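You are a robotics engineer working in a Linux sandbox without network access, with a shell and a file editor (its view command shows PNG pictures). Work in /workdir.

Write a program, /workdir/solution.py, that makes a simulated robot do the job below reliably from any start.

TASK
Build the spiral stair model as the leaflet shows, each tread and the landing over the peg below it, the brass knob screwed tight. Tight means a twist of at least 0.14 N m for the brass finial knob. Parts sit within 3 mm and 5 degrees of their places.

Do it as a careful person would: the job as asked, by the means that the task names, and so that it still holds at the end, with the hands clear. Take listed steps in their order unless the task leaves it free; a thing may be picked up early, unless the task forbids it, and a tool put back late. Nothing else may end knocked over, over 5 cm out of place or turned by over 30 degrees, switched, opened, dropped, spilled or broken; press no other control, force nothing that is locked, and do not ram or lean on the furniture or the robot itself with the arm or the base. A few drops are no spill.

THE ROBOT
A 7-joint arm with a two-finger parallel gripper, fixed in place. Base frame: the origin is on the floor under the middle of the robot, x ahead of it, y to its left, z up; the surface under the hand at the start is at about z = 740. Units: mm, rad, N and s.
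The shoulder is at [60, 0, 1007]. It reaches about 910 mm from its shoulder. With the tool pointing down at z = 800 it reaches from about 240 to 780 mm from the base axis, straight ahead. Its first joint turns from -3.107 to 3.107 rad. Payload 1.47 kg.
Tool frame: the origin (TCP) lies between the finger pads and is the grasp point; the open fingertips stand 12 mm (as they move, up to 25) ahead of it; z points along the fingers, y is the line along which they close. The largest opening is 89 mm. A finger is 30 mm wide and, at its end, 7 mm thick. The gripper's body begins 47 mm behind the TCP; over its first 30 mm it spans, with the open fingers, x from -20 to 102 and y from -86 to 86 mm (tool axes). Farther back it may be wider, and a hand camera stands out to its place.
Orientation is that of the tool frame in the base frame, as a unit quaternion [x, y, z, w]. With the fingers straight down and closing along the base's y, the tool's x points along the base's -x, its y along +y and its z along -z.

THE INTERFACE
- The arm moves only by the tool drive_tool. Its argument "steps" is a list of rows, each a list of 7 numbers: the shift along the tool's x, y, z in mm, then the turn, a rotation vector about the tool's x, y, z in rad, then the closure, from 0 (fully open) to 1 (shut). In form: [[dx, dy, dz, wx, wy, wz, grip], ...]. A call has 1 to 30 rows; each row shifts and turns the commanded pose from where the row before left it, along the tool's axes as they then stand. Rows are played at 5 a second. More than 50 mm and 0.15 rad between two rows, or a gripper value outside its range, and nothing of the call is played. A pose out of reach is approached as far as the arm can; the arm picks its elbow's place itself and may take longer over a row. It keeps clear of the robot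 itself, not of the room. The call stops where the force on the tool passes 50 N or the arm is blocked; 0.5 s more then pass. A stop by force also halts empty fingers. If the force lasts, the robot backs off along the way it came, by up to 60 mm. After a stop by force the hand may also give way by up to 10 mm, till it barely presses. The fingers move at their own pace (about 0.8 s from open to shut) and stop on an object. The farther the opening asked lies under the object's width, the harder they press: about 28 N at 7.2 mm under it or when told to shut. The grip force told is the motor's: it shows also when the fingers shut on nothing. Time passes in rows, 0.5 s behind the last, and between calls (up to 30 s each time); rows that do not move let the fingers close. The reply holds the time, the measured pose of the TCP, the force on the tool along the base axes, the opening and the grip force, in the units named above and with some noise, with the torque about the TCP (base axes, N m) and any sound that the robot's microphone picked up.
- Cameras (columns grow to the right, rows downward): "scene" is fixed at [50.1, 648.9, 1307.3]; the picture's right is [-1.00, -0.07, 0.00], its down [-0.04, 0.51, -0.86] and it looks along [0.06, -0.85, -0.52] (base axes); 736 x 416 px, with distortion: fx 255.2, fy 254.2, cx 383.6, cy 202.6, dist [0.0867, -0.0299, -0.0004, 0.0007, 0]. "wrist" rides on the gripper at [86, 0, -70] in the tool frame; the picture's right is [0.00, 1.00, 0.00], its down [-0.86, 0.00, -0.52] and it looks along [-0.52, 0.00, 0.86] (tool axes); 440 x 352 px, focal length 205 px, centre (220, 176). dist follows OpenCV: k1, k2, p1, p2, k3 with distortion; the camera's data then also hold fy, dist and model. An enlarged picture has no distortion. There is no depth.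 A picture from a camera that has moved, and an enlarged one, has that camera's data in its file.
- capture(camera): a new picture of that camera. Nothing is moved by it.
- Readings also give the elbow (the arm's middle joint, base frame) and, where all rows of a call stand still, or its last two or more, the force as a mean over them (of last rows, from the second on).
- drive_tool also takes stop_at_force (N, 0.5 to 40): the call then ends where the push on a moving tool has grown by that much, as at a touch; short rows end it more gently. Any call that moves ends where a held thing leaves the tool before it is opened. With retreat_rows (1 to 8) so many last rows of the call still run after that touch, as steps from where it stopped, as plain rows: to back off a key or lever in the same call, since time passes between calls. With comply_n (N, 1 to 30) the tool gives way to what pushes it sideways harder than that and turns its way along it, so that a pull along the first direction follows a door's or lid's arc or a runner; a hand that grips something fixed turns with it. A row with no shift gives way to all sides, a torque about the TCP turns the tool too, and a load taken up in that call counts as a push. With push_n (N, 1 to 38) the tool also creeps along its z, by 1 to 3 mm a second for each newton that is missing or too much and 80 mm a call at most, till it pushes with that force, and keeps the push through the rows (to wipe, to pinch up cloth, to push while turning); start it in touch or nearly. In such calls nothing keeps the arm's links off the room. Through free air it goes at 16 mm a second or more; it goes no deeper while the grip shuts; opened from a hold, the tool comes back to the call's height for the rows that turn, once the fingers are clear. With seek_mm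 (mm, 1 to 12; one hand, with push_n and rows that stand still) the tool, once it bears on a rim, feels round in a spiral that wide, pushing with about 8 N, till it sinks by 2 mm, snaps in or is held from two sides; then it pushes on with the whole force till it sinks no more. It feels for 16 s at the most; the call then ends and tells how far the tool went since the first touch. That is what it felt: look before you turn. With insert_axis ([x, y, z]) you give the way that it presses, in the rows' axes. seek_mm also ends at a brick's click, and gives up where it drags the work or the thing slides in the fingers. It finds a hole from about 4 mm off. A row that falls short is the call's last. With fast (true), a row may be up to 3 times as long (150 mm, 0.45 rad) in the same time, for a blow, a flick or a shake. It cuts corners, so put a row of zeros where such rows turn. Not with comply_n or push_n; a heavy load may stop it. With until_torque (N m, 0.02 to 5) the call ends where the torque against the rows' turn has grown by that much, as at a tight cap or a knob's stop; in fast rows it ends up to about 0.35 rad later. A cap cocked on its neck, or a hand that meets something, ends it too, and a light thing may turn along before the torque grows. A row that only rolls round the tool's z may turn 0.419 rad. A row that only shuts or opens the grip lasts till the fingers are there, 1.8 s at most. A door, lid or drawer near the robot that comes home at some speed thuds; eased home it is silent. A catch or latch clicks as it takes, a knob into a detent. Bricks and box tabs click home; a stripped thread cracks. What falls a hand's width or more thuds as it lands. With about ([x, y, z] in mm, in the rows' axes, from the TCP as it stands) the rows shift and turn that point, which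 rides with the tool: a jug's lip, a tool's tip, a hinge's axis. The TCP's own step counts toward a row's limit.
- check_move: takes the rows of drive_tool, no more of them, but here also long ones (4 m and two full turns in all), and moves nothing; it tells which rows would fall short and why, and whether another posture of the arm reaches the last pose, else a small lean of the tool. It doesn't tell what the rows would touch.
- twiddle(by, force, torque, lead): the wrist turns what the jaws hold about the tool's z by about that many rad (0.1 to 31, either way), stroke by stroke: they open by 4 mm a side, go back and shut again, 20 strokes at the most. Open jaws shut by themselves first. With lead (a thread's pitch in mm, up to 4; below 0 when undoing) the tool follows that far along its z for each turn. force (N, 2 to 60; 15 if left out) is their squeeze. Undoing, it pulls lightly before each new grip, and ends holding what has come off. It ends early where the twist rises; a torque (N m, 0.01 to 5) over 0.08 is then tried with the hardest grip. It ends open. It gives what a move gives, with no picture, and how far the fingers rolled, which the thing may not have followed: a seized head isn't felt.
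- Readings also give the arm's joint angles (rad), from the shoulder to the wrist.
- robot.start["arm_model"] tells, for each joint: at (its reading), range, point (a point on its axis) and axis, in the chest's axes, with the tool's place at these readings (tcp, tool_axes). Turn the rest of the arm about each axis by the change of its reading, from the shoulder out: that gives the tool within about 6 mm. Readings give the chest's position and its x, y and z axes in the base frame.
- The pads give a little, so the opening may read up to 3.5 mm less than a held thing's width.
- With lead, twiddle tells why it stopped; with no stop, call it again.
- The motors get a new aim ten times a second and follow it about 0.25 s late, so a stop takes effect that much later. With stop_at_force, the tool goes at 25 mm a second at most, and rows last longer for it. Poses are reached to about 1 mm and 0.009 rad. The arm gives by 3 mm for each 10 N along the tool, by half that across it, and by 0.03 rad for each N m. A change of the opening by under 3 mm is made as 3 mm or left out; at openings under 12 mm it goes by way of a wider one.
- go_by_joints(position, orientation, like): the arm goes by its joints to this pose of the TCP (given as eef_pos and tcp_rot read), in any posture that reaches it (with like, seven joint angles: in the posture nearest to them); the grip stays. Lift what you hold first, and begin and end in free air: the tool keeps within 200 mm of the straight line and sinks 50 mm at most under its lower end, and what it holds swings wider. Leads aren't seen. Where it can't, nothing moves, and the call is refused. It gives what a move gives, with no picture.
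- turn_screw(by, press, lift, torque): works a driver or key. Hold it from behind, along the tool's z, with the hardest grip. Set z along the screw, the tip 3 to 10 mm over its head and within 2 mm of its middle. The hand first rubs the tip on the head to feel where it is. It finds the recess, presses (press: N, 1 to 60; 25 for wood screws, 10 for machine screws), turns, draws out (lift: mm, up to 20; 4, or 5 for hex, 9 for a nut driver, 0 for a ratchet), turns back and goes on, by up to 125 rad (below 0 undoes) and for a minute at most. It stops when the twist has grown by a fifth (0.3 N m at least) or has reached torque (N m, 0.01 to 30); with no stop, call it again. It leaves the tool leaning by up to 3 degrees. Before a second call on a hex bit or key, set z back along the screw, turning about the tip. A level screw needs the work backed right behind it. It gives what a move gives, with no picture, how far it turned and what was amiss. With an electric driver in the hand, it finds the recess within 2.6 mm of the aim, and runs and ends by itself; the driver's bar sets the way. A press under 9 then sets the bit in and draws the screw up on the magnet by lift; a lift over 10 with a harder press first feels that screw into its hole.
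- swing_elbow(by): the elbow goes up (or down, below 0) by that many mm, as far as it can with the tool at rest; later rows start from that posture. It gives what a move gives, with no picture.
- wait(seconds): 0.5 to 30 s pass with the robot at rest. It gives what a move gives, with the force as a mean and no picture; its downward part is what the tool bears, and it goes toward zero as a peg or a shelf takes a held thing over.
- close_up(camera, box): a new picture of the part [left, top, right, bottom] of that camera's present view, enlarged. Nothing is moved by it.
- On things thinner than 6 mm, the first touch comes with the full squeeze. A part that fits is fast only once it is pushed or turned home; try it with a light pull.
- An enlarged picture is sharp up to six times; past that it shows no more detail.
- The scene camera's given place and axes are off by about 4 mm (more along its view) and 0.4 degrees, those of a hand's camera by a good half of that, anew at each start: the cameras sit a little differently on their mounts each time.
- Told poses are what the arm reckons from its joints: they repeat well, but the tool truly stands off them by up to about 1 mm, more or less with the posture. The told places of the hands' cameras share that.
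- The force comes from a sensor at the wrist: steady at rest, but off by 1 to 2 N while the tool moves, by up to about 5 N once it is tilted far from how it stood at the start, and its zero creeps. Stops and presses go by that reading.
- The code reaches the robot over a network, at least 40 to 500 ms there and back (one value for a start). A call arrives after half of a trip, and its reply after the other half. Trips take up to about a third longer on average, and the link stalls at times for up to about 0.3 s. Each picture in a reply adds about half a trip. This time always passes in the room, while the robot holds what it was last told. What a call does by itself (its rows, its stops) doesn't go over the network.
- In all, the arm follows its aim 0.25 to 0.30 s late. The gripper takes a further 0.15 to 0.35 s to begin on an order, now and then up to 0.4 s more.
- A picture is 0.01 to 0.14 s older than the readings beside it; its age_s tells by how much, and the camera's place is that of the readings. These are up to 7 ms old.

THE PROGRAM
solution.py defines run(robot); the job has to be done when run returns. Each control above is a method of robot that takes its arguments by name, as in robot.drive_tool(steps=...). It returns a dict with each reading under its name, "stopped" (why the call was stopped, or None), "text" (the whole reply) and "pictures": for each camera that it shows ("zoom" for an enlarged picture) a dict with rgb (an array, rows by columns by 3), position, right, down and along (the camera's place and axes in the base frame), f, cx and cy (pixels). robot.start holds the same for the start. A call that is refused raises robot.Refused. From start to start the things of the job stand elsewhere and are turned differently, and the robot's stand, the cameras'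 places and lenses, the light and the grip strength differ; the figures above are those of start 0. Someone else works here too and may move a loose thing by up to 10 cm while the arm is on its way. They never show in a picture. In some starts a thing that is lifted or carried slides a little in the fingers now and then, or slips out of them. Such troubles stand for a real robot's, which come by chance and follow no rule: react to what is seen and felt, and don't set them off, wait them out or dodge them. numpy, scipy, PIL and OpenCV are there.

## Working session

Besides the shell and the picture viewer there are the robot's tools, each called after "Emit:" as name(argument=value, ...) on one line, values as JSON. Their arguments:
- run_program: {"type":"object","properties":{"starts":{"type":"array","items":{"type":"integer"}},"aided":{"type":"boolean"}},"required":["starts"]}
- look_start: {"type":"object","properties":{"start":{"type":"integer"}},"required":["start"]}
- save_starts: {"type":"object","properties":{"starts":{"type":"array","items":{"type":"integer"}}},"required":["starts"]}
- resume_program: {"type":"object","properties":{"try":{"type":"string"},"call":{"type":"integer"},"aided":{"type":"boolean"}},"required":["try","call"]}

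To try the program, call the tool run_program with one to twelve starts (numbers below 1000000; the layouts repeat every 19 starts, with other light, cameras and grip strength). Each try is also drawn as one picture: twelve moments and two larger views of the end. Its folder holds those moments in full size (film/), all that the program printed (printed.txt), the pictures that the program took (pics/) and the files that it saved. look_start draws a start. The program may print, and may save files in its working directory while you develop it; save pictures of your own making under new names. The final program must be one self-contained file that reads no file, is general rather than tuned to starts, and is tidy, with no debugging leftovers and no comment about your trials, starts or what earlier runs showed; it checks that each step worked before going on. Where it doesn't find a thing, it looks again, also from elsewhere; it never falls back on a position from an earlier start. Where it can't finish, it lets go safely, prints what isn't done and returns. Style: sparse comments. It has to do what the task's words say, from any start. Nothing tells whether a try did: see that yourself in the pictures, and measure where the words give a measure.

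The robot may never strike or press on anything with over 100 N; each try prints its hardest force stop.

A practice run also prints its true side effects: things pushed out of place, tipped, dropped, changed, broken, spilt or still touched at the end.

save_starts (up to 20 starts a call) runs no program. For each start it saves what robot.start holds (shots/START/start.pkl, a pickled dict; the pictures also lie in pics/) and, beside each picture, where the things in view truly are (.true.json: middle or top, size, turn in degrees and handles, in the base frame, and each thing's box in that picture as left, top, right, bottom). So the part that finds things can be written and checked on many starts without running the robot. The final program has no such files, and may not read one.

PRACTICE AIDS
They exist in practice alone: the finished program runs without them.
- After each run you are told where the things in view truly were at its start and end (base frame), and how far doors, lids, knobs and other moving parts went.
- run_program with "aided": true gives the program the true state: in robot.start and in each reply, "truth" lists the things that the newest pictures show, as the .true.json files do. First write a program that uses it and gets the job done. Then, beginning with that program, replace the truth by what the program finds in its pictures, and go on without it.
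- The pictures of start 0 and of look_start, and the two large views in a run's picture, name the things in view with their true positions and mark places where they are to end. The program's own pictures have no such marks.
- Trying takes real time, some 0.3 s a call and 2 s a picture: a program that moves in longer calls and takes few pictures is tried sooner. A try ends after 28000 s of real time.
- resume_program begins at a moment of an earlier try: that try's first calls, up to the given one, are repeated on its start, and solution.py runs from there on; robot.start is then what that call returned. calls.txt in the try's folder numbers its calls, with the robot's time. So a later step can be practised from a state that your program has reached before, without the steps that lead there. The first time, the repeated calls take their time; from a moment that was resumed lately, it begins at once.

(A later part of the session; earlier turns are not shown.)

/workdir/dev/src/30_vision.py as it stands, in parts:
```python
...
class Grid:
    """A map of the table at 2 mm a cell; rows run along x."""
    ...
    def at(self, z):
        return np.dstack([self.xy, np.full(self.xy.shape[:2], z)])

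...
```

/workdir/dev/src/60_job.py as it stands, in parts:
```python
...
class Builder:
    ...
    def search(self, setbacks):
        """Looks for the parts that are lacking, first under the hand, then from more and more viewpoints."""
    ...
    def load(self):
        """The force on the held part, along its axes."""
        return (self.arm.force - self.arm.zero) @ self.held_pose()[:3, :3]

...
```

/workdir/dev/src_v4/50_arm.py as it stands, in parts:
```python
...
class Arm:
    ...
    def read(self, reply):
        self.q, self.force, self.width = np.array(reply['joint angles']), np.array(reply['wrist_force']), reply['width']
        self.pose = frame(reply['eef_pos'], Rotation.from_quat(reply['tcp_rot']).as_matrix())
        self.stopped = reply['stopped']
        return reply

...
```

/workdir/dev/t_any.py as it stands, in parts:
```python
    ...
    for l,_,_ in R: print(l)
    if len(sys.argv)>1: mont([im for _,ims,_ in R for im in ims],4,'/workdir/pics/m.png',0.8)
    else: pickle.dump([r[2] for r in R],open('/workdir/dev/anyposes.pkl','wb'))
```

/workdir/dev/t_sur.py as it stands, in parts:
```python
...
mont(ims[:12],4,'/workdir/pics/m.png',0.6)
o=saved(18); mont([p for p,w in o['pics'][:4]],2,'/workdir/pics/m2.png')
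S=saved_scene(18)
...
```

```bash
cd /workdir && head -20 runs/053_start63/trace.txt | cut -c1-260; cat dev/log.py; cat dev/at.py; cat dev/tr.sh; sed -n 55,70p runs/053_start63/calls.txt; cat dev/src/25_body.py dev/src/50_arm.py
```

```text
> survey 0 @0 0s
  > calibrate  @8 12s
< survey [4]
> pick sleeve[748. 303.]/0 (T[-2.6  2.2 37.2],36,) @29 36s
LAID sleeve [857. 104. 740.]
> examine sleeve [857. 104. 754.] @41 74s
  found n4 (array([856.6, 106.6, 749.1]), 90) true [([856.0, 107.0, 749.0], 90)]
> pick knob[682. 397.]/0 (T[-2.6  2.2 31.4],42,) @51 92s
# go_by_joints @61: the force on the tool passed its limit at 56 N (the readings are from after the stop); the F=[-0.4, -7.7, 3.3] w=26.8 z=865.6 
Setback in lay the arm found no free way
step @62 built 0 loose 14
> park  @62 124s
< park knob[314. 548.]/0
> examine knob [314. 548. 750.] @70 142s
  found n4 (array([313.9, 548. , 750.3]), 1) true [([314.0, 548.0, 750.0], 0)]
step @86 built 0 loose 15
   how (array([-222.,   60.,    0.]), 'pinch', 32)
> drag sleeve[857. 107.]/102/t90 False @86 167s
   how (array([-222.,   60.,    0.]), 'pinch', 32)
  ! drag: Trouble('the sleeve is no longer where it was')


import pickle, functools, copy, glob, os
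def wrap(a): return (a + np.pi) % (2 * np.pi) - np.pi
np.set_printoptions(precision=2, suppress=True, linewidth=170)
def _fmt(v):
    if isinstance(v, Part): return f'{v.kind.name}{v.middle[:2].round()}/{np.degrees(yaw_of(v.pose)):.0f}' + ('' if v.upright else f'/t{np.degrees(tilt_of(v.pose)):.0f}') + '?' * (not v.sure)
    if isinstance(v, Kind): return v.name
    if isinstance(v, tuple): return '(' + ','.join(map(_fmt, v)) + ')'
    if isinstance(v, list): return f'[{len(v)}]'
    if isinstance(v, Fit): return ''
    if isinstance(v, np.ndarray) and v.shape == (4, 4): return f'T{v[:3,3].round(1)}'
    if isinstance(v, np.ndarray): return str(v.round(0)) if len(v) < 4 else ''
    if isinstance(v, (float, np.floating)): return f'{v:.2f}'
    return str(v)[:60]
_depth = [0]; _now = [0, 0]; _out = dict(log=[], states=[], truth=[], seen=[]); _notes = []
def _trace(cls, name):
    f = getattr(cls, name)
    @functools.wraps(f)
    def g(self, *a, **k):
        print('  ' * _depth[0] + f'> {name} {" ".join(map(_fmt, a))} @{_now[1]} {_now[0]:.0f}s')
        _depth[0] += 1
        try:
            r = f(self, *a, **k)
        except Exception as e:
            print('  ' * _depth[0] + f'! {name}: {e!r}'); raise
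        finally:
            _depth[0] -= 1
        if r is not None and r is not True: print('  ' * _depth[0] + f'< {name} {_fmt(r)}')
        return r
    setattr(cls, name, g)
def _spy(robot):
    for name in ('capture', 'close_up', 'drive_tool', 'go_by_joints', 'wait', 'twiddle', 'check_move', 'swing_elbow'):
        def w(f, name):
            def g(**k):
                r = f(**k); _now[1] += 1; _now[0] = r.get('time_s', _now[0])
                if (r.get('stopped') and 'as much as was asked' not in r['stopped']) or name == 'twiddle':
                    print('  ' * _depth[0] + f'# {name} @{_now[1]}: {(r["stopped"] or "")[:90]} F={r.get("wrist_force")} w={r.get("width")} z={r["eef_pos"][2]}', r.get('fingers rolled', ''))
                for key in r:
                    if 'sound' in key or 'hear' in key: print('  ' * _depth[0] + f'# SOUND @{_now[1]} {r[key]}')
                return r
            return g
        setattr(robot, name, w(getattr(robot, name), name))
_last = [None]
_vi = View.__init__
def _vinit(self, pic, mount, tint):
    _last[0] = {k: v for k, v in pic.items() if k != 'truth'}; _vi(self, pic, mount, tint); _pics[:] = _pics[-3:] + _last
View.__init__ = _vinit
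_mh = Builder.measure_hold
def _measure_hold(self, *args):
    a = self.arm.held
    try:
        return _mh(self, *args)
    finally:
        b = self.arm.held or a; D = inv(a.pose) @ b.pose
        _out['log'].append(dict(k=self.scene.built, kind=a.kind.name, before=a.pose, after=b.pose, pic=_last[0], width=self.arm.width))
        if np.linalg.norm(D[:3, 3]) > 1.5: print('  ' * _depth[0] + f'hold change {D[:3,3]} rot {np.degrees(rotvec(D))} w={self.arm.width}')
Builder.measure_hold = _measure_hold
_in = Builder.confirm
def _inspect(self, k):
    try: return _in(self, k)
    finally: _out['seen'].append(dict(k=k, pic=_last[0], width=self.arm.width))
Builder.confirm = _inspect
_fa = find_anyhow; _pics = []
def find_anyhow(views, kind, place, obstacles):
    T = _fa(views, kind, place, obstacles)
    _out.setdefault('exams', []).append(dict(call=_now[1], kind=kind.name, place=place, pose=T, pics=_pics[-len(views):], free=[v.free for v in views], obstacles=obstacles))
    near = ''
    if 'truth' in _b[0].robot.start:
        t = _b[0].robot.capture(camera='wrist')['truth']; t = t['things'] if isinstance(t, dict) else t
        near = [(x['centre'], x.get('tilt', 0)) for x in t if kind.name in x['name'] and np.linalg.norm(x['centre'][:2] - place[:2]) < 70]
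    print('  ' * _depth[0] + f'found n{len(views)}', None if T is None else (apply(T, kind.middle + [0, 0, 3.5 * (kind is TREAD)]).round(1), round(np.degrees(tilt_of(T)))), 'true', near)
    return T
_fp = find_on_post
def find_on_post(views, kind, seat, top):
    T = _fp(views, kind, seat, top)
    _out.setdefault('posts', []).append(dict(call=_now[1], kind=kind.name, seat=seat, top=top, pose=T, pics=_pics[-len(views):]))
    print('  ' * _depth[0] + f'on post n{len(views)}', None if T is None else ((inv(seat) @ T)[:3, 3], np.degrees(rotvec(inv(seat) @ T))))
    return T
def _truth(b):
    if 'truth' not in b.robot.start or b.scene.base is None: return None
    t = b.robot.capture(camera='scene')['truth']
    t = t['things'] if isinstance(t, dict) else t
    _out['truth'].append((b.scene.built, t)); return t
def _errors(b, t):
    rows = []
    for k, kind in enumerate(ORDER):
        c = apply(b.scene.seat(k) @ turn('z', SET_BACK[k]), kind.middle + [0, 0, 3.5 * (kind is TREAD)])
        near = [x for x in t if kind.name in x['name'] and abs(x['centre'][2] - c[2]) < 7 and np.linalg.norm(x['centre'][:2] - c[:2]) < 70]
        if near:
            x = near[0]; rows.append((k, np.linalg.norm(x['centre'] - c), 0 if kind.round else np.degrees(wrap(np.radians(x['yaw']) - yaw_of(b.scene.seat(k)) - SET_BACK[k]))))
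    return rows
_st = Builder.step
def _step(self, *a):
    _truth(self)
    arm = {k: v for k, v in vars(self.arm).items() if k in ('aim', 'zero', 'opening')}
    pk = lambda p: p and (p.kind.name, p.pose, p.sure)
    _out['states'].append(copy.deepcopy(dict(call=_now[1], time=_now[0], arm=arm, held=pk(self.arm.held), loose=[pk(p) for p in self.scene.loose], pic=self.robot.start['pictures']['wrist']['f'],
        scene={k: v for k, v in vars(self.scene).items() if k in ('base', 'built')}, own={k: (v and vars(v)) if k == 'fit' else v for k, v in vars(self).items() if k not in ('robot', 'arm', 'scene')})))
    print(f'step @{_now[1]} built {self.scene.built} loose {len(self.scene.loose)}')
    try:
        return _st(self, *a)
    except Exception as e:
        _notes.append(f'k{self.scene.built}@{_now[1]} {e}'[:70]); raise
Builder.step = _step
for _n in ('survey', 'calibrate', 'pick', 'park', 'drag', 'fit_on', 'withdraw', 'tighten', 'finish', 'regrip', 'review', 'examine'):
    if hasattr(Builder, _n): _trace(Builder, _n)
_bi = Builder.__init__; _b = [None]
def _init(self, robot):
    path = globals().get('RESUME')
    if path:
        d = pickle.load(open(f'/workdir/runs/{path}/out.pkl', 'rb'))
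        robot.start['pictures'] = d['start']
    _bi(self, robot); _b[0] = self; _out['start'] = {k: {a: b for a, b in v.items() if a != 'truth'} for k, v in robot.start['pictures'].items()}
    if path:
        s = min(d['states'], key=lambda s: abs(s['time'] - robot.start['time_s'])); _now[:] = s['time'], s['call']
        up = lambda p: p and Part({k.name: k for k in ORDER}[p[0]], *p[1:])
        vars(self).update(s['own']); vars(self.scene).update(s['scene']); vars(self.arm).update(s['arm'])
        if self.fit: f = Fit(0); vars(f).update(self.fit); self.fit = f
        self.scene.loose, self.arm.held = [up(p) for p in s['loose']], up(s['held'])
        self.scene.set_open_table(d['margin'] > 0)
        print('resumed at', s['call'], s['time'], robot.start['time_s'])
Builder.__init__ = _init
_run = run
def run(robot):
    _spy(robot)
    import builtins
    out = open('trace.txt', 'w', buffering=1); shown = builtins.print
    globals()['print'] = lambda *a, **k: shown(*a, file=out)
    try:
        _run(robot)
    finally:
        b = _b[0]; t = _truth(b)
        _out.update(base=b.scene.base, mount=b.mount, tint=b.tint, margin=b.scene.margin)
        pickle.dump(_out, open('out.pkl', 'wb'))
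        shown('built', b.scene.built, '; '.join(_notes)[:600])
        if t:
            rows = _errors(b, t)
            shown(len(rows), 'yaw', ' '.join(f'{r[2]:.1f}' for r in rows[:13]), 'maxpos', round(max([0] + [r[1] for r in rows]), 1))
import pickle,sys
r,c=sys.argv[1],int(sys.argv[2])
d=pickle.load(open(f'/workdir/runs/{r}/out.pkl','rb')); s=max((s for s in d['states'] if s['call']<=c),key=lambda s:s['call'])
L=[l.split() for l in open(f'/workdir/runs/{r}/calls.txt')]
print(s['call'],s['time'],[l for l in L if l[0].isdigit() and abs(float(l[1])-s['time'])<0.06])
# usage: tr.sh run from to  : short trace between two call numbers
awk -v a=${2:-0} -v b=${3:-99999} '{ if (match($0,/@[0-9]+/)) c=substr($0,RSTART+1,RLENGTH-1)+0; if (c>=a && c<=b) print }' runs/$1/trace.txt | grep -v -E '^ +(probe|pressed|walls|shoulder|rubbed|load|peg|back|seat|seen|knob|pull|! (fit_on|pick|park|examine|survey)) ?' | grep -v -E '^(step|Setback: the .* slipped|DROPX)' | sed -e 's/the commanded pose is now the measured one//' -e 's/ [0-9]*s$//' | cut -c1-150
55 109.0 s drive_tool
56 110.7 s drive_tool
57 112.5 s drive_tool
58 115.4 s go_by_joints
59 118.9 s go_by_joints
60 122.7 s go_by_joints
61 124.5 s go_by_joints
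62 124.8 s capture
63 127.2 s go_by_joints
64 130.3 s go_by_joints
65 131.8 s go_by_joints
66 132.1 s capture
67 135.7 s drive_tool
68 138.6 s drive_tool
69 140.2 s drive_tool
70 142.1 s drive_tool


# ---- The robot's shape, as rounded boxes: rows of centre, half size and rounding.

OPEN = 89.0
CAMERA = frame((85.75, 0, -70.95), np.array([[0, 1, 0], [-0.8558, 0, -0.5173], [-0.5173, 0, 0.8558]]).T)


def fingertip(opening):
    """How far the fingertips stand ahead of the TCP."""
    return np.sqrt(50 ** 2 - (opening / 2 - 11) ** 2) - 24.8


def box(x, y, z):
    spans = np.array([x, y, z], float)
    return [*spans.mean(1), *np.abs(spans[:, 1] - spans[:, 0]) / 2, 0]


def balls(a, b, n):
    return [[*s[:3], 0, 0, 0, s[3]] for s in np.linspace(a, b, n)]


def finger_boxes(opening):
    y, t = opening / 2, fingertip(opening)
    side = [((-15, 15), (y, y + 7), (t - 15, t)), ((-16, 16), (y, y + 14), (t - 45, t - 15)),
            ((-14, 14), (y, y + 22), (t - 55, t - 32)), ((-12, 12), (y + 5, y + 37), (t - 75, t - 47)),
            ((-10, 10), (y + 10, min(y + 52, 87)), (t - 100, t - 62))]
    return np.array([box(xs, s * np.array(ys), zs) for xs, ys, zs in side for s in (1, -1)])


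HAND_BOXES = np.array([box((-27, 29), (-52, 52), (-85, -45)), box((-36, 37), (-50, 50), (-150, -85)),
                       box((-30, 30), (-58, 58), (-176, -150)), box((-58, -25), (-20, 20), (-120, -79)),
                       box((72, 113), (-17, 17), (-102, -55)), box((35, 85), (-7, 7), (-126, -85))])
FOREARM_BOXES = np.array(balls((0, -25, 0, 42), (0, -58, 0, 44), 2) + balls((0, -66, -35, 40), (0, -68, -100, 38), 3)
                         + balls((0, -55, -135, 40), (0, -10, -185, 44), 3) + balls((0, 0, -215, 46), (0, 0, -340, 55), 5)
                         + balls((0, -22, -40, 37), (0, -8, -150, 38), 5))
WRIST_BOXES = np.array(balls((0, 5, 0, 42), (-76, 0, 0, 45), 4) + balls((-76, 0, 25, 42), (-76, 0, 85, 39), 4)
                       + [[-40, 0, 28, 0, 0, 0, 36]])


def hand_boxes(opening):
    return np.vstack([HAND_BOXES, finger_boxes(opening)])


def box_corners(b):
    return b[:3] + b[3:6] * np.array(list(itertools.product((-1, 1), repeat=3)))


def gap(origins, axes, boxes, obstacles, far=30.0):
    """Distance, at each pose, from the boxes to the table and the obstacles (rows of point and radius)."""
    up = axes[:, 2]
    bottoms = origins[:, 2:] + up @ boxes[:, :3].T - np.abs(up) @ boxes[:, 3:6].T - boxes[:, 6]
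    least = np.minimum(bottoms.min(1) - TABLE, far)
    size = boxes[:, 3:6] + boxes[:, 6:] + far + 20
    low, high = (boxes[:, :3] - size).min(0), (boxes[:, :3] + size).max(0)
    centres, extents = origins + axes @ ((low + high) / 2), np.abs(axes) @ ((high - low) / 2)
    near = obstacles[((obstacles[:, :3] > (centres - extents).min(0)) & (obstacles[:, :3] < (centres + extents).max(0))).all(1)]
    local = (near[:, :3] - origins[:, None]) @ axes
    pose, point = np.nonzero(((local > low) & (local < high)).all(-1))
    out = np.abs(local[pose, point].astype(np.float32)[:, None] - boxes[:, :3].astype(np.float32)) - boxes[:, 3:6].astype(np.float32)
    distance = np.sqrt(dot(np.maximum(out, 0), out)) + np.minimum(out.max(-1), 0) - boxes[:, 6]
    np.minimum.at(least, pose, distance.min(1) - near[point, 3])
    return least


# ---- Moving


class Arm:
    def __init__(self, robot):
        self.robot = robot
        self.read(robot.start)
        self.aim, self.zero, self.opening, self.held = self.pose, self.force, OPEN, None

    def read(self, reply):
        self.q, self.force, self.width = np.array(reply['joint angles']), np.array(reply['wrist_force']), reply['width']
        self.pose = frame(reply['eef_pos'], Rotation.from_quat(reply['tcp_rot']).as_matrix())
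        self.stopped = reply['stopped']
        return reply

    def drive(self, poses, **options):
        """Takes the tool through the poses; False if it was stopped on the way."""
        poses = [T for a, b in zip([self.aim, *poses], poses) for T in straight(a, b, 45, 0.12)]
        for first in range(0, len(poses), 30):
            way, rows = [self.aim], []
            for T in poses[first:first + 30]:
                move = inv(way[-1]) @ T
                row = np.append(move[:3, 3].round(1), rotvec(move).round(3))  # the robot takes no finer steps
                way.append(way[-1] @ twist(row))
                rows.append([*row.tolist(), float(np.clip(1 - self.opening / OPEN, 0, 1))])
            self.read(self.robot.drive_tool(steps=rows, **options))
            if self.stopped:
                fine = [T for a, b in zip(way, way[1:]) for T in straight(a, b, 0.2, 0.005)]
                on_way = min(fine, key=lambda T: np.linalg.norm((T - self.pose)[:3] * [50, 50, 50, 1]))
                self.aim = self.pose if 'measured' in self.stopped else on_way
                return False
            self.aim = way[-1]
        return True

    def line(self, T, step=20, **options):
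        return self.drive(straight(self.aim, T, step), **options)

    def grip(self, opening):
        if opening != self.opening:
            self.opening = opening
            self.drive([self.aim])

    def rest(self):
        self.read(self.robot.wait(seconds=0.5))

    def settle(self):
        """Rests unloaded: notes the force's zero, and corrects the aim for what stops have made of it."""
        self.rest()
        self.zero, self.aim = self.force, frame((0.6 * self.aim + 0.4 * self.pose)[:3, 3], self.pose[:3, :3])

    def swing(self, q, splits=3):
        """Goes to a posture by the joints, in halves if the whole move is refused; False if it was stopped."""
        T = tool_pose(q)
        try:
            self.read(self.robot.go_by_joints(position=T[:3, 3].tolist(), like=q.tolist(),
                                              orientation=Rotation.from_matrix(T[:3, :3]).as_quat().tolist()))
        except self.robot.Refused:
            if not splits:
                raise
            return self.swing((self.q + q) / 2, splits - 1) and self.swing(q, splits - 1)
        self.aim = self.pose if self.stopped else T
        return not self.stopped
```

```bash
cd /workdir && cp solution.py dev/solution_v5.py && cp -r dev/src dev/src_v5 && cat > solution.py <<'E'
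import cv2
def run(robot):
    s = robot.start
    print({k: v for k, v in s.items() if k not in ('pictures', 'arm_model', 'text', 'truth')})
    for c in ('scene', 'wrist'):
        p = robot.capture(camera=c)['pictures'][c]
        print(c, p['position'])
        cv2.imwrite(f'at_{c}.png', p['rgb'][..., ::-1])
E
```

```text
(no output)
```

Emit:
resume_program(try="runs/053_start63", call=61)

```text
start 63: the program ran to its end; ended at 125 s after 2 calls; force stops 1, the hardest at 64 N; side effects: stair finial is still touched; picture: runs/056_start63/film.png
truly, at the start (base frame, mm): stair tread middle [462.0, 55.0, 751.0], turned 105.0 degrees; stair tread middle [541.0, -232.0, 751.0], turned -166.0 degrees; stair tread middle [413.0, 257.0, 751.0], turned 179.0 degrees; stair tread middle [667.0, -259.0, 751.0], turned 165.0 degrees; stair tread middle [561.0, 332.0, 751.0], turned 121.0 degrees; stair tread middle [772.0, -374.0, 751.0], turned 160.0 degrees; stair tread middle [703.0, 53.0, 751.0], turned 165.0 degrees; stair tread middle [446.0, -77.0, 751.0], turned 49.0 degrees; stair tread middle [747.0, -108.0, 751.0], turned 125.0 degrees; stair tread middle [617.0, -353.0, 751.0], turned -102.0 degrees; stair tread middle [524.0, 212.0, 751.0], turned 114.0 degrees; stair tread middle [419.0, -381.0, 751.0], turned 119.0 degrees; stair landing middle [850.0, -185.0, 747.0], turned -110.0 degrees; newel sleeve middle [749.0, 304.0, 754.0], turned 143.0 degrees; brass finial knob middle [682.0, 397.0, 750.0], turned 81.0 degrees
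truly, at the end (base frame, mm): stair tread middle [462.0, 55.0, 751.0], turned 105.0 degrees; stair tread middle [541.0, -232.0, 751.0], turned -166.0 degrees; stair tread middle [413.0, 257.0, 751.0], turned 179.0 degrees; stair tread middle [667.0, -259.0, 751.0], turned 165.0 degrees; stair tread middle [561.0, 332.0, 751.0], turned 121.0 degrees; stair tread middle [772.0, -374.0, 751.0], turned 160.0 degrees; stair tread middle [703.0, 53.0, 751.0], turned 165.0 degrees; stair tread middle [446.0, -77.0, 751.0], turned 49.0 degrees; stair tread middle [747.0, -108.0, 751.0], turned 125.0 degrees; stair tread middle [617.0, -353.0, 751.0], turned -102.0 degrees; stair tread middle [524.0, 212.0, 751.0], turned 114.0 degrees; stair tread middle [419.0, -381.0, 751.0], turned 119.0 degrees; stair landing middle [850.0, -185.0, 747.0], turned -110.0 degrees; newel sleeve middle [857.0, 105.0, 749.0], turned 103.0 degrees; brass finial knob middle [150.0, 689.0, 860.0], turned -80.0 degrees
{'stopped': 'the force on the tool passed its limit at 64 N (the readings are from after the stop); the commanded pose is now the measured one', 'time_s': 123.6, 'eef_pos': [130.5, 688.3, 868.1], 'tcp_rot': [0.9, 0.023, 0.435, -0.015], 'wrist_force': [-0.4, -6.7, 2.9], 'ft_torque': [0.4, 0.13, 0.2], 'width': 26.8, 'grip_force': 27.8, 'joint angles': [1.709, 0.998, 0.051, 1.016, -0.958, 1.395, 2.004], 'elbow': [20.1, 271.9, 1122.0], 'chest position': [-0.1, 0.1, 1006.9], 'chest axes': [[1.0, 0.0, 0.0], [0.0, 1.0, 0.0002], [0.0, -0.0002, 1.0]], 'stops so far': '1, the hardest at 64 N'}
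scene [  51.  -649.6 1307.5]
wrist [128.2 687.3 979.6]
```

```bash
cd /workdir && cp dev/solution_v5.py solution.py && cat start0/pics/000_scene.json | head -30; for i in 0 1 2 3 4 5 6 7 8 9 10 11 12 13 14 15 16 17 18; do python - <<E
import pickle
s=pickle.load(open('shots/$i/start.pkl','rb'))
print($i, s['pictures']['scene']['position'], s['eef_pos'])
E
done
```

```text
{"position": [50.1, 648.9, 1307.3], "right": [-0.9973, -0.0728, 0.0], "down": [-0.0375, 0.5138, -0.8571], "along": [0.0624, -0.8548, -0.5151], "f": 255.2, "cx": 383.6, "cy": 202.6, "fy": 254.2, "dist": [0.0867, -0.0299, -0.0004, 0.0007, 0], "model": "radial", "age_s": 0.094}0 [  50.1  648.9 1307.3] [297.0, -360.7, 1187.3]
1 [  50.4  499.  1307.4] [345.5, -171.6, 1177.0]
2 [  50.  -648.9 1467.4] [414.9, 261.5, 1162.8]
3 [  49.9 -648.9 1467.3] [317.4, -46.9, 1195.1]
4 [ 220.4  649.3 1307. ] [307.7, 90.1, 1153.7]
5 [ 400.  -499.  1307.2] [255.6, 385.9, 1171.3]
6 [  50.3 -499.1 1307.2] [397.7, -236.3, 1107.2]
7 [  51.1 -499.6 1307.4] [360.6, 253.7, 1193.5]
8 [ 220.1  499.  1307.2] [381.8, -88.4, 1100.9]
9 [ 400.2  649.  1307.3] [380.4, -92.4, 1124.3]
10 [ 400.1  649.  1307.1] [299.0, 115.0, 1191.9]
11 [  50.8  649.4 1467.3] [343.3, -344.6, 1171.7]
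12 [ 400.3 -499.  1307.4] [324.2, 330.2, 1192.8]
13 [ 220.4 -499.3 1467.1] [290.8, 134.0, 1176.8]
14 [ 218.9 -647.2 1465.4] [390.0, 30.0, 1182.3]
15 [ 220.  -499.  1307.3] [271.5, 429.1, 1143.2]
16 [ 400.5 -499.3 1467.2] [347.9, 405.4, 1149.4]
17 [ 400.3 -648.9 1307.5] [448.9, -202.1, 1159.6]
18 [  51.   499.9 1467.3] [331.4, -160.9, 1161.3]
```

View /workdir/runs/056_start63/film.png

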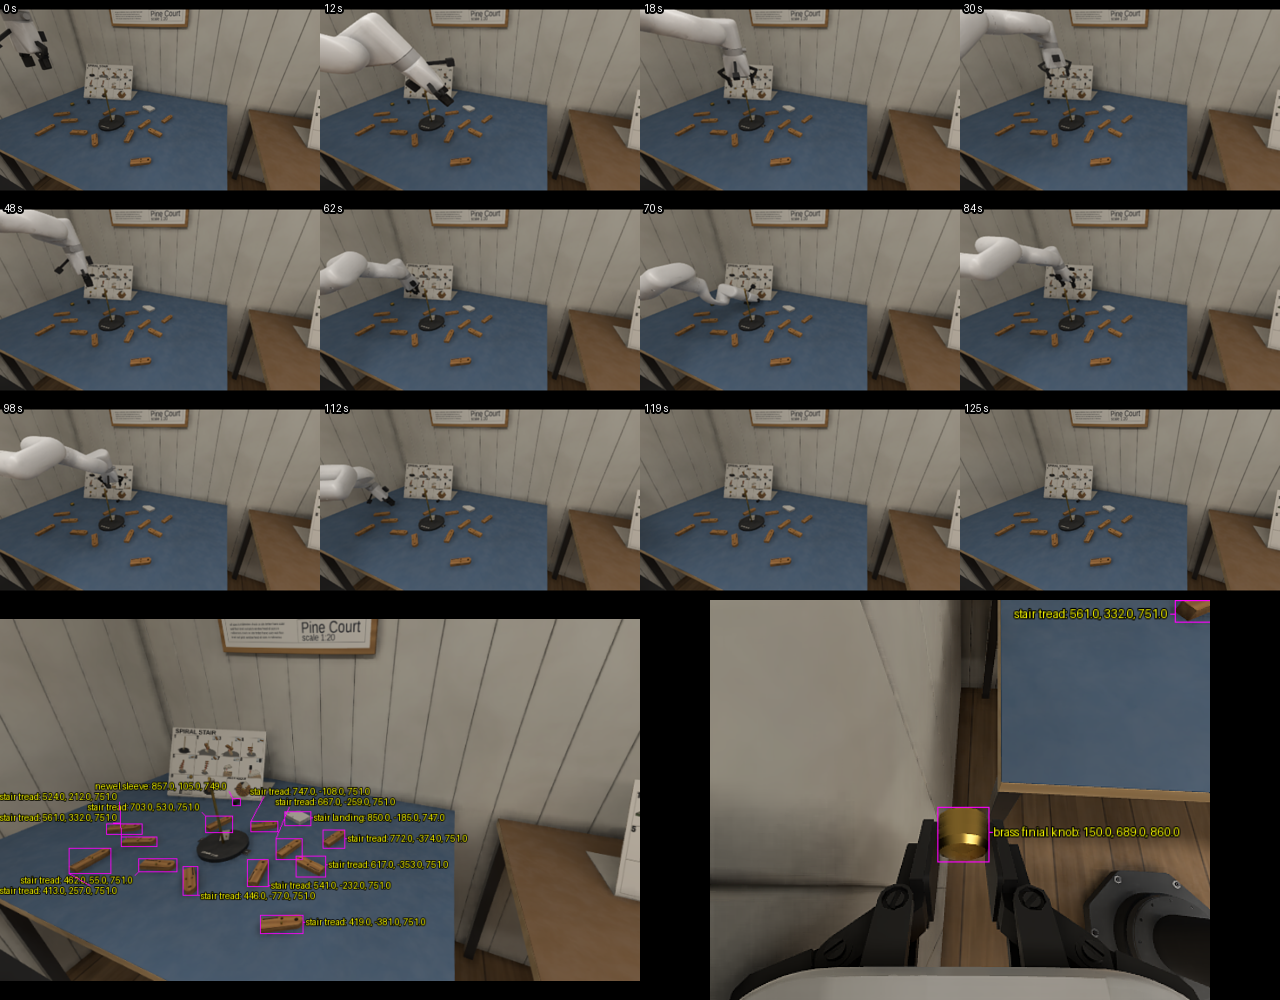

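```bash
cd /workdir && cat dev/lib.py; sed -n 1,140p dev/src/30_vision.py
```

```text
import sys,pickle,json,time,glob;sys.path.insert(0,'/workdir/dev')
def wrap(a): return (a + np.pi) % (2 * np.pi) - np.pi
for f in sorted(glob.glob('/workdir/dev/src/*.py')): exec(compile(open(f).read(),f,'exec'))
np.set_printoptions(precision=2, suppress=True, linewidth=170)
KINDS=dict(tread=TREAD,landing=LANDING,sleeve=SLEEVE,knob=KNOB)
def true_part(t):
    k=[v for n,v in KINDS.items() if n in t['name']][0]
    return Part(k, flat(*t['centre'][:2],740,np.radians(t['yaw']))@frame(-k.middle*[1,1,0]))
def true_parts(i):
    out=[]
    for c in ('scene','wrist'):
        for t in json.load(open(f'/workdir/shots/{i}/pics/000_{c}.true.json'))['things']:
            if not any(n in t['name'] for n in KINDS): continue
            p=true_part(t)
            if all(np.linalg.norm(p.middle-o.middle)>5 for o in out): out.append(p)
    return out
def saved(i):
    return pickle.load(open(sorted(glob.glob(f'/workdir/runs/01[123]_start{i}/out.pkl'))[-1],'rb'))
def handless(v,w): return v.without(apply(v.tool, box_corners(b + [0, 0, 0, 1, 1, 1, 0])) for b in (*finger_boxes(w), HAND_BOXES[0] - [0, 0, 3, 0, 0, 2, 0]))
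def saved_views(o):
    out=[]
    for pic,w in o['pics']:
        v=View(pic,np.append(o['mount'],[0,0])[:8],o['tint'])
        v=handless(v,w)
        out.append(v)
    return out
def saved_scene(i):
    o=saved(i); S=Scene(np.array(o['camera'])); S.base=o['base']; S.set_open_table(o['margin']>0); S.loose=true_parts(i); return S
def regrid(m):
    if m.shape==(415,870): return m>0
    o=np.zeros((415,870),bool); o[25:,70:830]=m>0; o[:35]=False; return o
def scene_at(r,call):
    d=pickle.load(open(f'/workdir/runs/{r}/out.pkl','rb')); s=min(d['states'],key=lambda s:abs(s['call']-call))
    S=Scene(np.array(d['start']['scene']['position'])); vars(S).update(s['scene']); S.set_open_table(regrid(d['margin']))
    S.loose=[Part(KINDS[n],*T) for n,*T in s['loose']]; return S,s,d
def load_pic(path):
    p=json.load(open(path.replace('.png','.json'))); p['rgb']=cv2.imread(path)[:,:,::-1].copy(); return p


# ---- Seeing


def table_tint(pic):
    """Red against blue of the table top, from a picture that is mostly of it."""
    L = np.log(pic['rgb'][:200].astype(np.float32) + 6)
    tint = L[..., 0] - L[..., 2]
    return float(np.median(tint[tint < np.percentile(tint, 15) + 0.12]))


def true_tool(told, mount):
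    outward = unit((told[:3, 3] - SHOULDER) * [1, 1, 0])
    tilt = mount[6] * outward + mount[7] * np.array([-outward[1], outward[0], 0])
    return frame(told[:3, 3], Rotation.from_rotvec(tilt).as_matrix() @ told[:3, :3])


class View:
    """A picture with its camera. The mount error is a twist of the camera and two tilts of the wrist."""

    def __init__(self, pic, mount, tint):
        self.f, self.centre = pic['f'], np.array([pic['cx'], pic['cy']]) - 0.5
        self.told = frame(pic['position'], np.stack([pic['right'], pic['down'], pic['along']], 1)) @ inv(CAMERA)
        self.set_mount(mount)
        rgb = pic['rgb'].astype(np.float32)
        self.shape = rgb.shape[:2]
        self.free = np.ones(self.shape, np.uint8)
        L = np.log(cv2.GaussianBlur(rgb, (0, 0), 0.7) + 6)
        table = np.abs(L[..., 0] - L[..., 2] - tint) < 0.12
        ref = np.median(L[table], 0) if table.mean() > 0.02 else 4.6 + np.array([tint / 2, 0, -tint / 2])
        L -= ref.astype(np.float32)
        self.tones = np.dstack([L[..., 0] - L[..., 2], L[..., 0] - L[..., 1], L[..., 1]])
        self.level = level = cv2.GaussianBlur(rgb, (0, 0), 0.5) / np.exp(ref).astype(np.float32)
        self.red, self.green = level[..., 0], level[..., 1]
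        self.gold = level[..., 0] + level[..., 1] - 2 * level[..., 2]
        self.yellow = 2 * (L[..., 1] - L[..., 2])

    def set_mount(self, mount):
        self.tool = true_tool(self.told, mount)
        self.pose = self.tool @ CAMERA @ twist(mount[:6])
        self.eye = self.pose[:3, 3]

    def project(self, P):
        c = (P - self.eye) @ self.pose[:3, :3]
        return self.centre + self.f * c[..., :2] / np.maximum(c[..., 2:], 5.0)

    def inside(self, uv, border=2):
        return (uv > border).all(-1) & (uv < np.array(self.shape[::-1]) - 1 - border).all(-1)

    def sample(self, image, uv):
        uv = np.clip(uv, -9, 9999).astype(np.float32)
        return cv2.remap(image, uv[..., 0], uv[..., 1], cv2.INTER_LINEAR, borderMode=cv2.BORDER_REPLICATE)

    def without(self, bodies):
        """A copy in which the pictures of some convex bodies are not searched."""
        view = copy.copy(self)
        view.free = self.free.copy()
        for P in bodies:
            if ((P - self.eye) @ self.pose[:3, 2]).min() > 5:
                cv2.fillConvexPoly(view.free, cv2.convexHull(np.round(self.project(P)).astype(np.int32)), 0)
        return view

    def sees(self, P):
        uv = self.project(P)
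        flat_uv = uv.reshape(-1, 2).round().astype(int).clip(0, np.array(self.shape[::-1]) - 1)
        return self.inside(uv) & (self.free[flat_uv[:, 1], flat_uv[:, 0]] > 0).reshape(uv.shape[:-1])

    def colours(self, P):
        """Masks of the colour classes at a grid of points."""
        warm, reddish, light = np.moveaxis(self.sample(self.tones, self.project(P)), -1, 0)
        seen = self.sees(P)
        brassy = reddish < 0.37 * warm
        masks = dict(table=(np.abs(warm) < 0.2) & (light > -0.7), wood=(warm > 0.75) & ~brassy & (light > -0.45),
                     white=(warm > 0.25) & (warm < 0.7) & (light > 0.2), brass=(warm > 0.6) & brassy,
                     black=(warm < 0.62) & (light < np.where(warm > 0.22, -0.15, -0.65)))
        return {'seen': seen, **{name: mask & seen for name, mask in masks.items()}}


def match_edges(view, T, edges, image, reach):
    """Looks across each edge, up to reach mm, for where the image falls the most or, if in colour, changes the most."""
    P, along, dark = apply(T, edges[:, :3]), edges[:, 3:6] @ T[:3, :3].T, edges[:, 6:] @ T[:3, :3].T
    uv = view.project(P)
    t = unit(view.project(P + 0.2 * along) - uv)
    n = np.stack([t[:, 1], -t[:, 0]], 1)
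    n *= np.sign(dot(n, view.project(P + 0.2 * dark) - uv))[:, None]
    scale = view.f / np.median(np.linalg.norm(P - view.eye, axis=1))
    width = max(reach * scale, 1.5)
    s = np.arange(-np.ceil(width) - 2, np.ceil(width) + 2.1, 0.5)
    line = uv[:, None] + s[None, :, None] * n[:, None]
    profile = sum(view.sample(image, line + k * t[:, None]) for k in (-1, 0, 1)) / 3
    fall = profile[:, :-4] + profile[:, 1:-3] - profile[:, 3:-1] - profile[:, 4:]
    if image.ndim == 3:
        fall = np.sqrt((fall ** 2).mean(-1))
    s = s[2:-2]
    peak = (fall[:, 1:-1] >= fall[:, :-2]) & (fall[:, 1:-1] > fall[:, 2:])
    merit = np.where(peak, np.minimum(fall[:, 1:-1], 0.8) * np.exp(-0.5 * (s[1:-1] / width) ** 2), 0)
    k, i = merit.argmax(1) + 1, np.arange(len(P))
    a, b, c = fall[i, k - 1], fall[i, k], fall[i, k + 1]
    offset = s[k] + 0.25 * np.clip((a - c) / np.minimum(a - 2 * b + c, -1e-6), -1, 1)
    found = uv + offset[:, None] * n
    seen = view.sees(P)
    weight = np.clip((b - 0.1) / 0.2, 0, 1) * (merit.max(1) > 0) * seen * view.inside(found)
    return dict(view=view, points=edges[:, :3], normal=n, found=found, weight=weight, seen=seen,
                spread=np.full(len(P), max(width / 3, 0.5)), scale=scale)


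def misses(T, match):
    return dot(match['view'].project(apply(T, match['points'])) - match['found'], match['normal'])


def solve(errors, matches, x, prior, rounds=3):
    """Robust Gauss-Newton on errors(x), with x drawn to zero by its prior spread."""
    weight, spread = (np.concatenate([m[key] for m in matches]) for key in ('weight', 'spread'))
    for _ in range(rounds):
        r = errors(x)
        J = np.stack([(errors(x + 1e-4 * e) - r) / 1e-4 for e in np.eye(len(x))], 1)
        w = 0.3 * weight / (spread ** 2 + r ** 2)
        x = x - np.linalg.solve(J.T @ (J * w[:, None]) + np.diag(prior ** -2.0), J.T @ (w * r) + x / prior ** 2)
    return x


def agreement(errors, matches):
    """Share of the edge samples in view that lie on an edge of the picture."""
    weight, seen = (np.concatenate([m[key] for m in matches]) for key in ('weight', 'seen'))
    near = np.abs(errors) < np.concatenate([np.full(len(m['seen']), 0.6 + 0.25 * m['scale']) for m in matches])
    return float((np.minimum(2 * weight, 1) * near).sum() / max(seen.sum(), 0.6 * len(seen)))


LYING = np.array([8, 8, 1e-3, 1e-5, 1e-5, 0.2])
HELD = np.array([2, 1, 2, 0.02, 0.06, 0.02])
PIVOTED = np.array([1e-3, 1e-3, 1e-3, 1e-5, 0.1, 1e-5])
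TUMBLED = np.array([3, 3, 3, 0.15, 0.15, 0.15])
ON_POST = np.array([1, 1, 5, 0.1, 0.1, 0.15])
SLIPS = [(x, 0, z, 0, pitch, 0) for pitch in (0, -0.15, 0.15, -0.3) for z in (0, 4) for x in (0, -5, 5, -10, 10)]


def fit_pose(views, kind, T, prior, reaches=(5, 3, 1.5, 0.8, 0.5), about=None):
    """Moves a part's model from pose T onto its edges in the pictures, which may be a little off against each other."""
    pivot = frame(kind.middle if about is None else about)
```

```bash
cd /workdir && python - <<'E'
import glob,pickle,numpy as np,re
seen={}
for f in sorted(glob.glob('runs/*/out.pkl'),reverse=True):
    s=int(re.search(r'start(\d+)',f).group(1)); L=s%19
    if L in seen: continue
    try: d=pickle.load(open(f,'rb'))
    except Exception as e: continue
    if d.get('margin') is None: continue
    seen[L]=f; m=d['margin']>0
    print(L,f,m.shape,'base',d['base'][:2,3].round())
    if len(seen)==19: break
pickle.dump(seen,open('/tmp/seen.pkl','wb'))
E
```

```text
14 runs/053_start71/out.pkl (415, 870) base [605. 151.]
6 runs/053_start63/out.pkl (415, 870) base [604. -51.]
2 runs/053_start59/out.pkl (415, 870) base [605. 149.]
0 runs/053_start57/out.pkl (415, 870) base [605.  50.]
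1 runs/052_start115/out.pkl (415, 870) base [604. -51.]
17 runs/048_start55/out.pkl (415, 870) base [605. 150.]
18 runs/047_start56/out.pkl (415, 870) base [605.  51.]
16 runs/047_start54/out.pkl (415, 870) base [605.  50.]
15 runs/047_start53/out.pkl (415, 870) base [606. 149.]
9 runs/044_start9/out.pkl (415, 870) base [605. 100.]
8 runs/044_start8/out.pkl (415, 870) base [605. -50.]
13 runs/044_start13/out.pkl (415, 870) base [605. -51.]
7 runs/043_start7/out.pkl (415, 870) base [605.  -1.]
12 runs/043_start12/out.pkl (415, 870) base [605. 100.]
10 runs/043_start10/out.pkl (415, 870) base [605. 100.]
11 runs/040_start49/out.pkl (415, 870) base [604.  50.]
5 runs/035_start5/out.pkl (415, 870) base [605. 100.]
3 runs/035_start3/out.pkl (415, 870) base [605. 151.]
4 runs/034_start4/out.pkl (415, 870) base [605. 199.]
```

```bash
cd /workdir && sed -n 140,414p dev/src/30_vision.py | grep -n "def find_open_table" -A22; grep -n "class Grid" -A28 dev/src/30_vision.py; python - <<'E'
import sys;sys.path.insert(0,'dev')
exec(open('dev/lib.py').read())
seen=pickle.load(open('/tmp/seen.pkl','rb'))
ims=[]
g=Grid((170,1000),(-820,920))
for L in range(19):
    d=pickle.load(open(seen[L],'rb')); m=d['margin']>0
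    P=g.at(0)[m]
    print(L,'base y',round(d['base'][1,3]),'y',P[:,1].min(),P[:,1].max(),'x',P[:,0].min(),P[:,0].max())
    im=cv2.resize(m.astype(np.uint8)*255,None,fx=.35,fy=.35,interpolation=cv2.INTER_AREA)[::-1,::-1].copy()
    im=cv2.copyMakeBorder(im,2,2,2,2,cv2.BORDER_CONSTANT,value=128)
    cv2.putText(im,str(L),(3,15),0,.5,160,2); ims.append(im)
ims.append(ims[0]*0)
cv2.imwrite('pics/m.png',np.vstack([np.hstack(ims[i:i+4]) for i in range(0,20,4)]))
sc=[cv2.resize(cv2.imread(f'shots/{i}/pics/000_scene.png'),(368,208)) for i in range(19)]
for i,s in enumerate(sc): cv2.putText(s,str(i),(3,15),0,.5,(0,255,255),2)
sc.append(sc[0]*0)
cv2.imwrite('pics/m2.png',np.vstack([np.hstack(sc[i:i+4]) for i in range(0,20,4)]))
E
```

```text
235:def find_open_table(views, grid):
236-    """The cells of the table top, with the small things on it and the unseen part of its near edge filled in."""
237-    covered = ~np.any([view.colours(grid.at(TABLE))['table'] for view in views], 0)
238-    _, labels = cv2.connectedComponents(cv2.morphologyEx(covered.astype(np.uint8), cv2.MORPH_OPEN, disc(50)))
239-    border = np.concatenate([labels[0], labels[-1], labels[:, 0], labels[:, -1]])
240-    mask, rows = ~np.isin(labels, border[border > 0]), np.arange(len(labels))[:, None]
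241-    return mask | (rows >= mask.any(1).argmax()) & (rows < mask.argmax(0)) & (np.abs(grid.xy[..., 1]) < 400)
242-
243-
244-def base_edges(view, T):
245-    eye = apply(inv(T), view.eye)
246-    rim = circle_edges((0, 0), BASE_RADIUS, 0, False, 120)
247-    far_rim = rim[rim[:, 6:] @ eye > -BASE_RADIUS + 10]
248-    tangents = np.arctan2(eye[1], eye[0]) + np.arccos(POST_RADIUS / max(np.hypot(*eye[:2]), 5)) * np.array([1, -1])
249-    post = np.array([[POST_RADIUS * np.cos(a), POST_RADIUS * np.sin(a), z, 0, 0, 1, np.cos(a), np.sin(a), 0]
250-                     for a in tangents for z in np.arange(POST_HEIGHT - 110, POST_HEIGHT - 14, 2.0)])
251-    tip = outline_edges(view, T, POST_TIP, True)
252-    tip = tip[tip[:, 2] > POST_HEIGHT - 6]
253-    return [(polygon_edges(MARK, 0), view.red), (far_rim, view.green), (np.vstack([post, tip]), view.yellow)]
254-
255-
256-def fit_base(views, base, mount_spread, reaches):
257-    """Pose of the base and error of the camera's mount, from pictures taken all round the post."""
157:class Grid:
158-    """A map of the table at 2 mm a cell; rows run along x."""
159-    CELL = 2.0
160-
161-    def __init__(self, x, y):
162-        self.corner = np.array([x[0], y[0]], float)
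163-        self.xy = np.stack(np.meshgrid(np.arange(*x, self.CELL), np.arange(*y, self.CELL), indexing='ij'), -1)
164-
165-    def at(self, z):
166-        return np.dstack([self.xy, np.full(self.xy.shape[:2], z)])
167-
168-    def place(self, row, column):
169-        return self.corner + self.CELL * np.array([row, column])
170-
171-    def cells(self, xy):
172-        index = np.round((np.asarray(xy)[..., :2] - self.corner) / self.CELL).astype(int)
173-        return tuple(np.moveaxis(index.clip(0, np.array(self.xy.shape[:2]) - 1), -1, 0))
174-
175-
176-def disc(diameter):
177-    n = int(diameter / Grid.CELL) | 1
178-    return cv2.getStructuringElement(cv2.MORPH_ELLIPSE, (n, n))
179-
180-
181-def correlate(image, kernel):
182-    return cv2.filter2D(image.astype(np.float32), -1, kernel.astype(np.float32) / kernel.sum(), borderType=cv2.BORDER_CONSTANT)
183-
184-
185-def stencil(kind, yaw, size=33):
0 base y 50 y -652.0 748.0 x 238.0 998.0
1 base y -51 y -754.0 650.0 x 234.0 998.0
2 base y 149 y -550.0 846.0 x 238.0 998.0
3 base y 151 y -550.0 852.0 x 238.0 998.0
4 base y 199 y -508.0 918.0 x 236.0 998.0
5 base y 100 y -598.0 806.0 x 236.0 998.0
6 base y -51 y -752.0 650.0 x 236.0 998.0
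7 base y -1 y -700.0 700.0 x 238.0 998.0
8 base y -50 y -746.0 652.0 x 236.0 998.0
9 base y 100 y -602.0 802.0 x 236.0 998.0
10 base y 100 y -602.0 798.0 x 238.0 998.0
11 base y 50 y -654.0 748.0 x 234.0 998.0
12 base y 100 y -598.0 790.0 x 238.0 998.0
13 base y -51 y -752.0 648.0 x 238.0 998.0
14 base y 151 y -552.0 848.0 x 238.0 998.0
15 base y 149 y -552.0 848.0 x 234.0 998.0
16 base y 50 y -646.0 746.0 x 236.0 998.0
17 base y 150 y -552.0 842.0 x 238.0 998.0
18 base y 51 y -644.0 750.0 x 234.0 998.0
```

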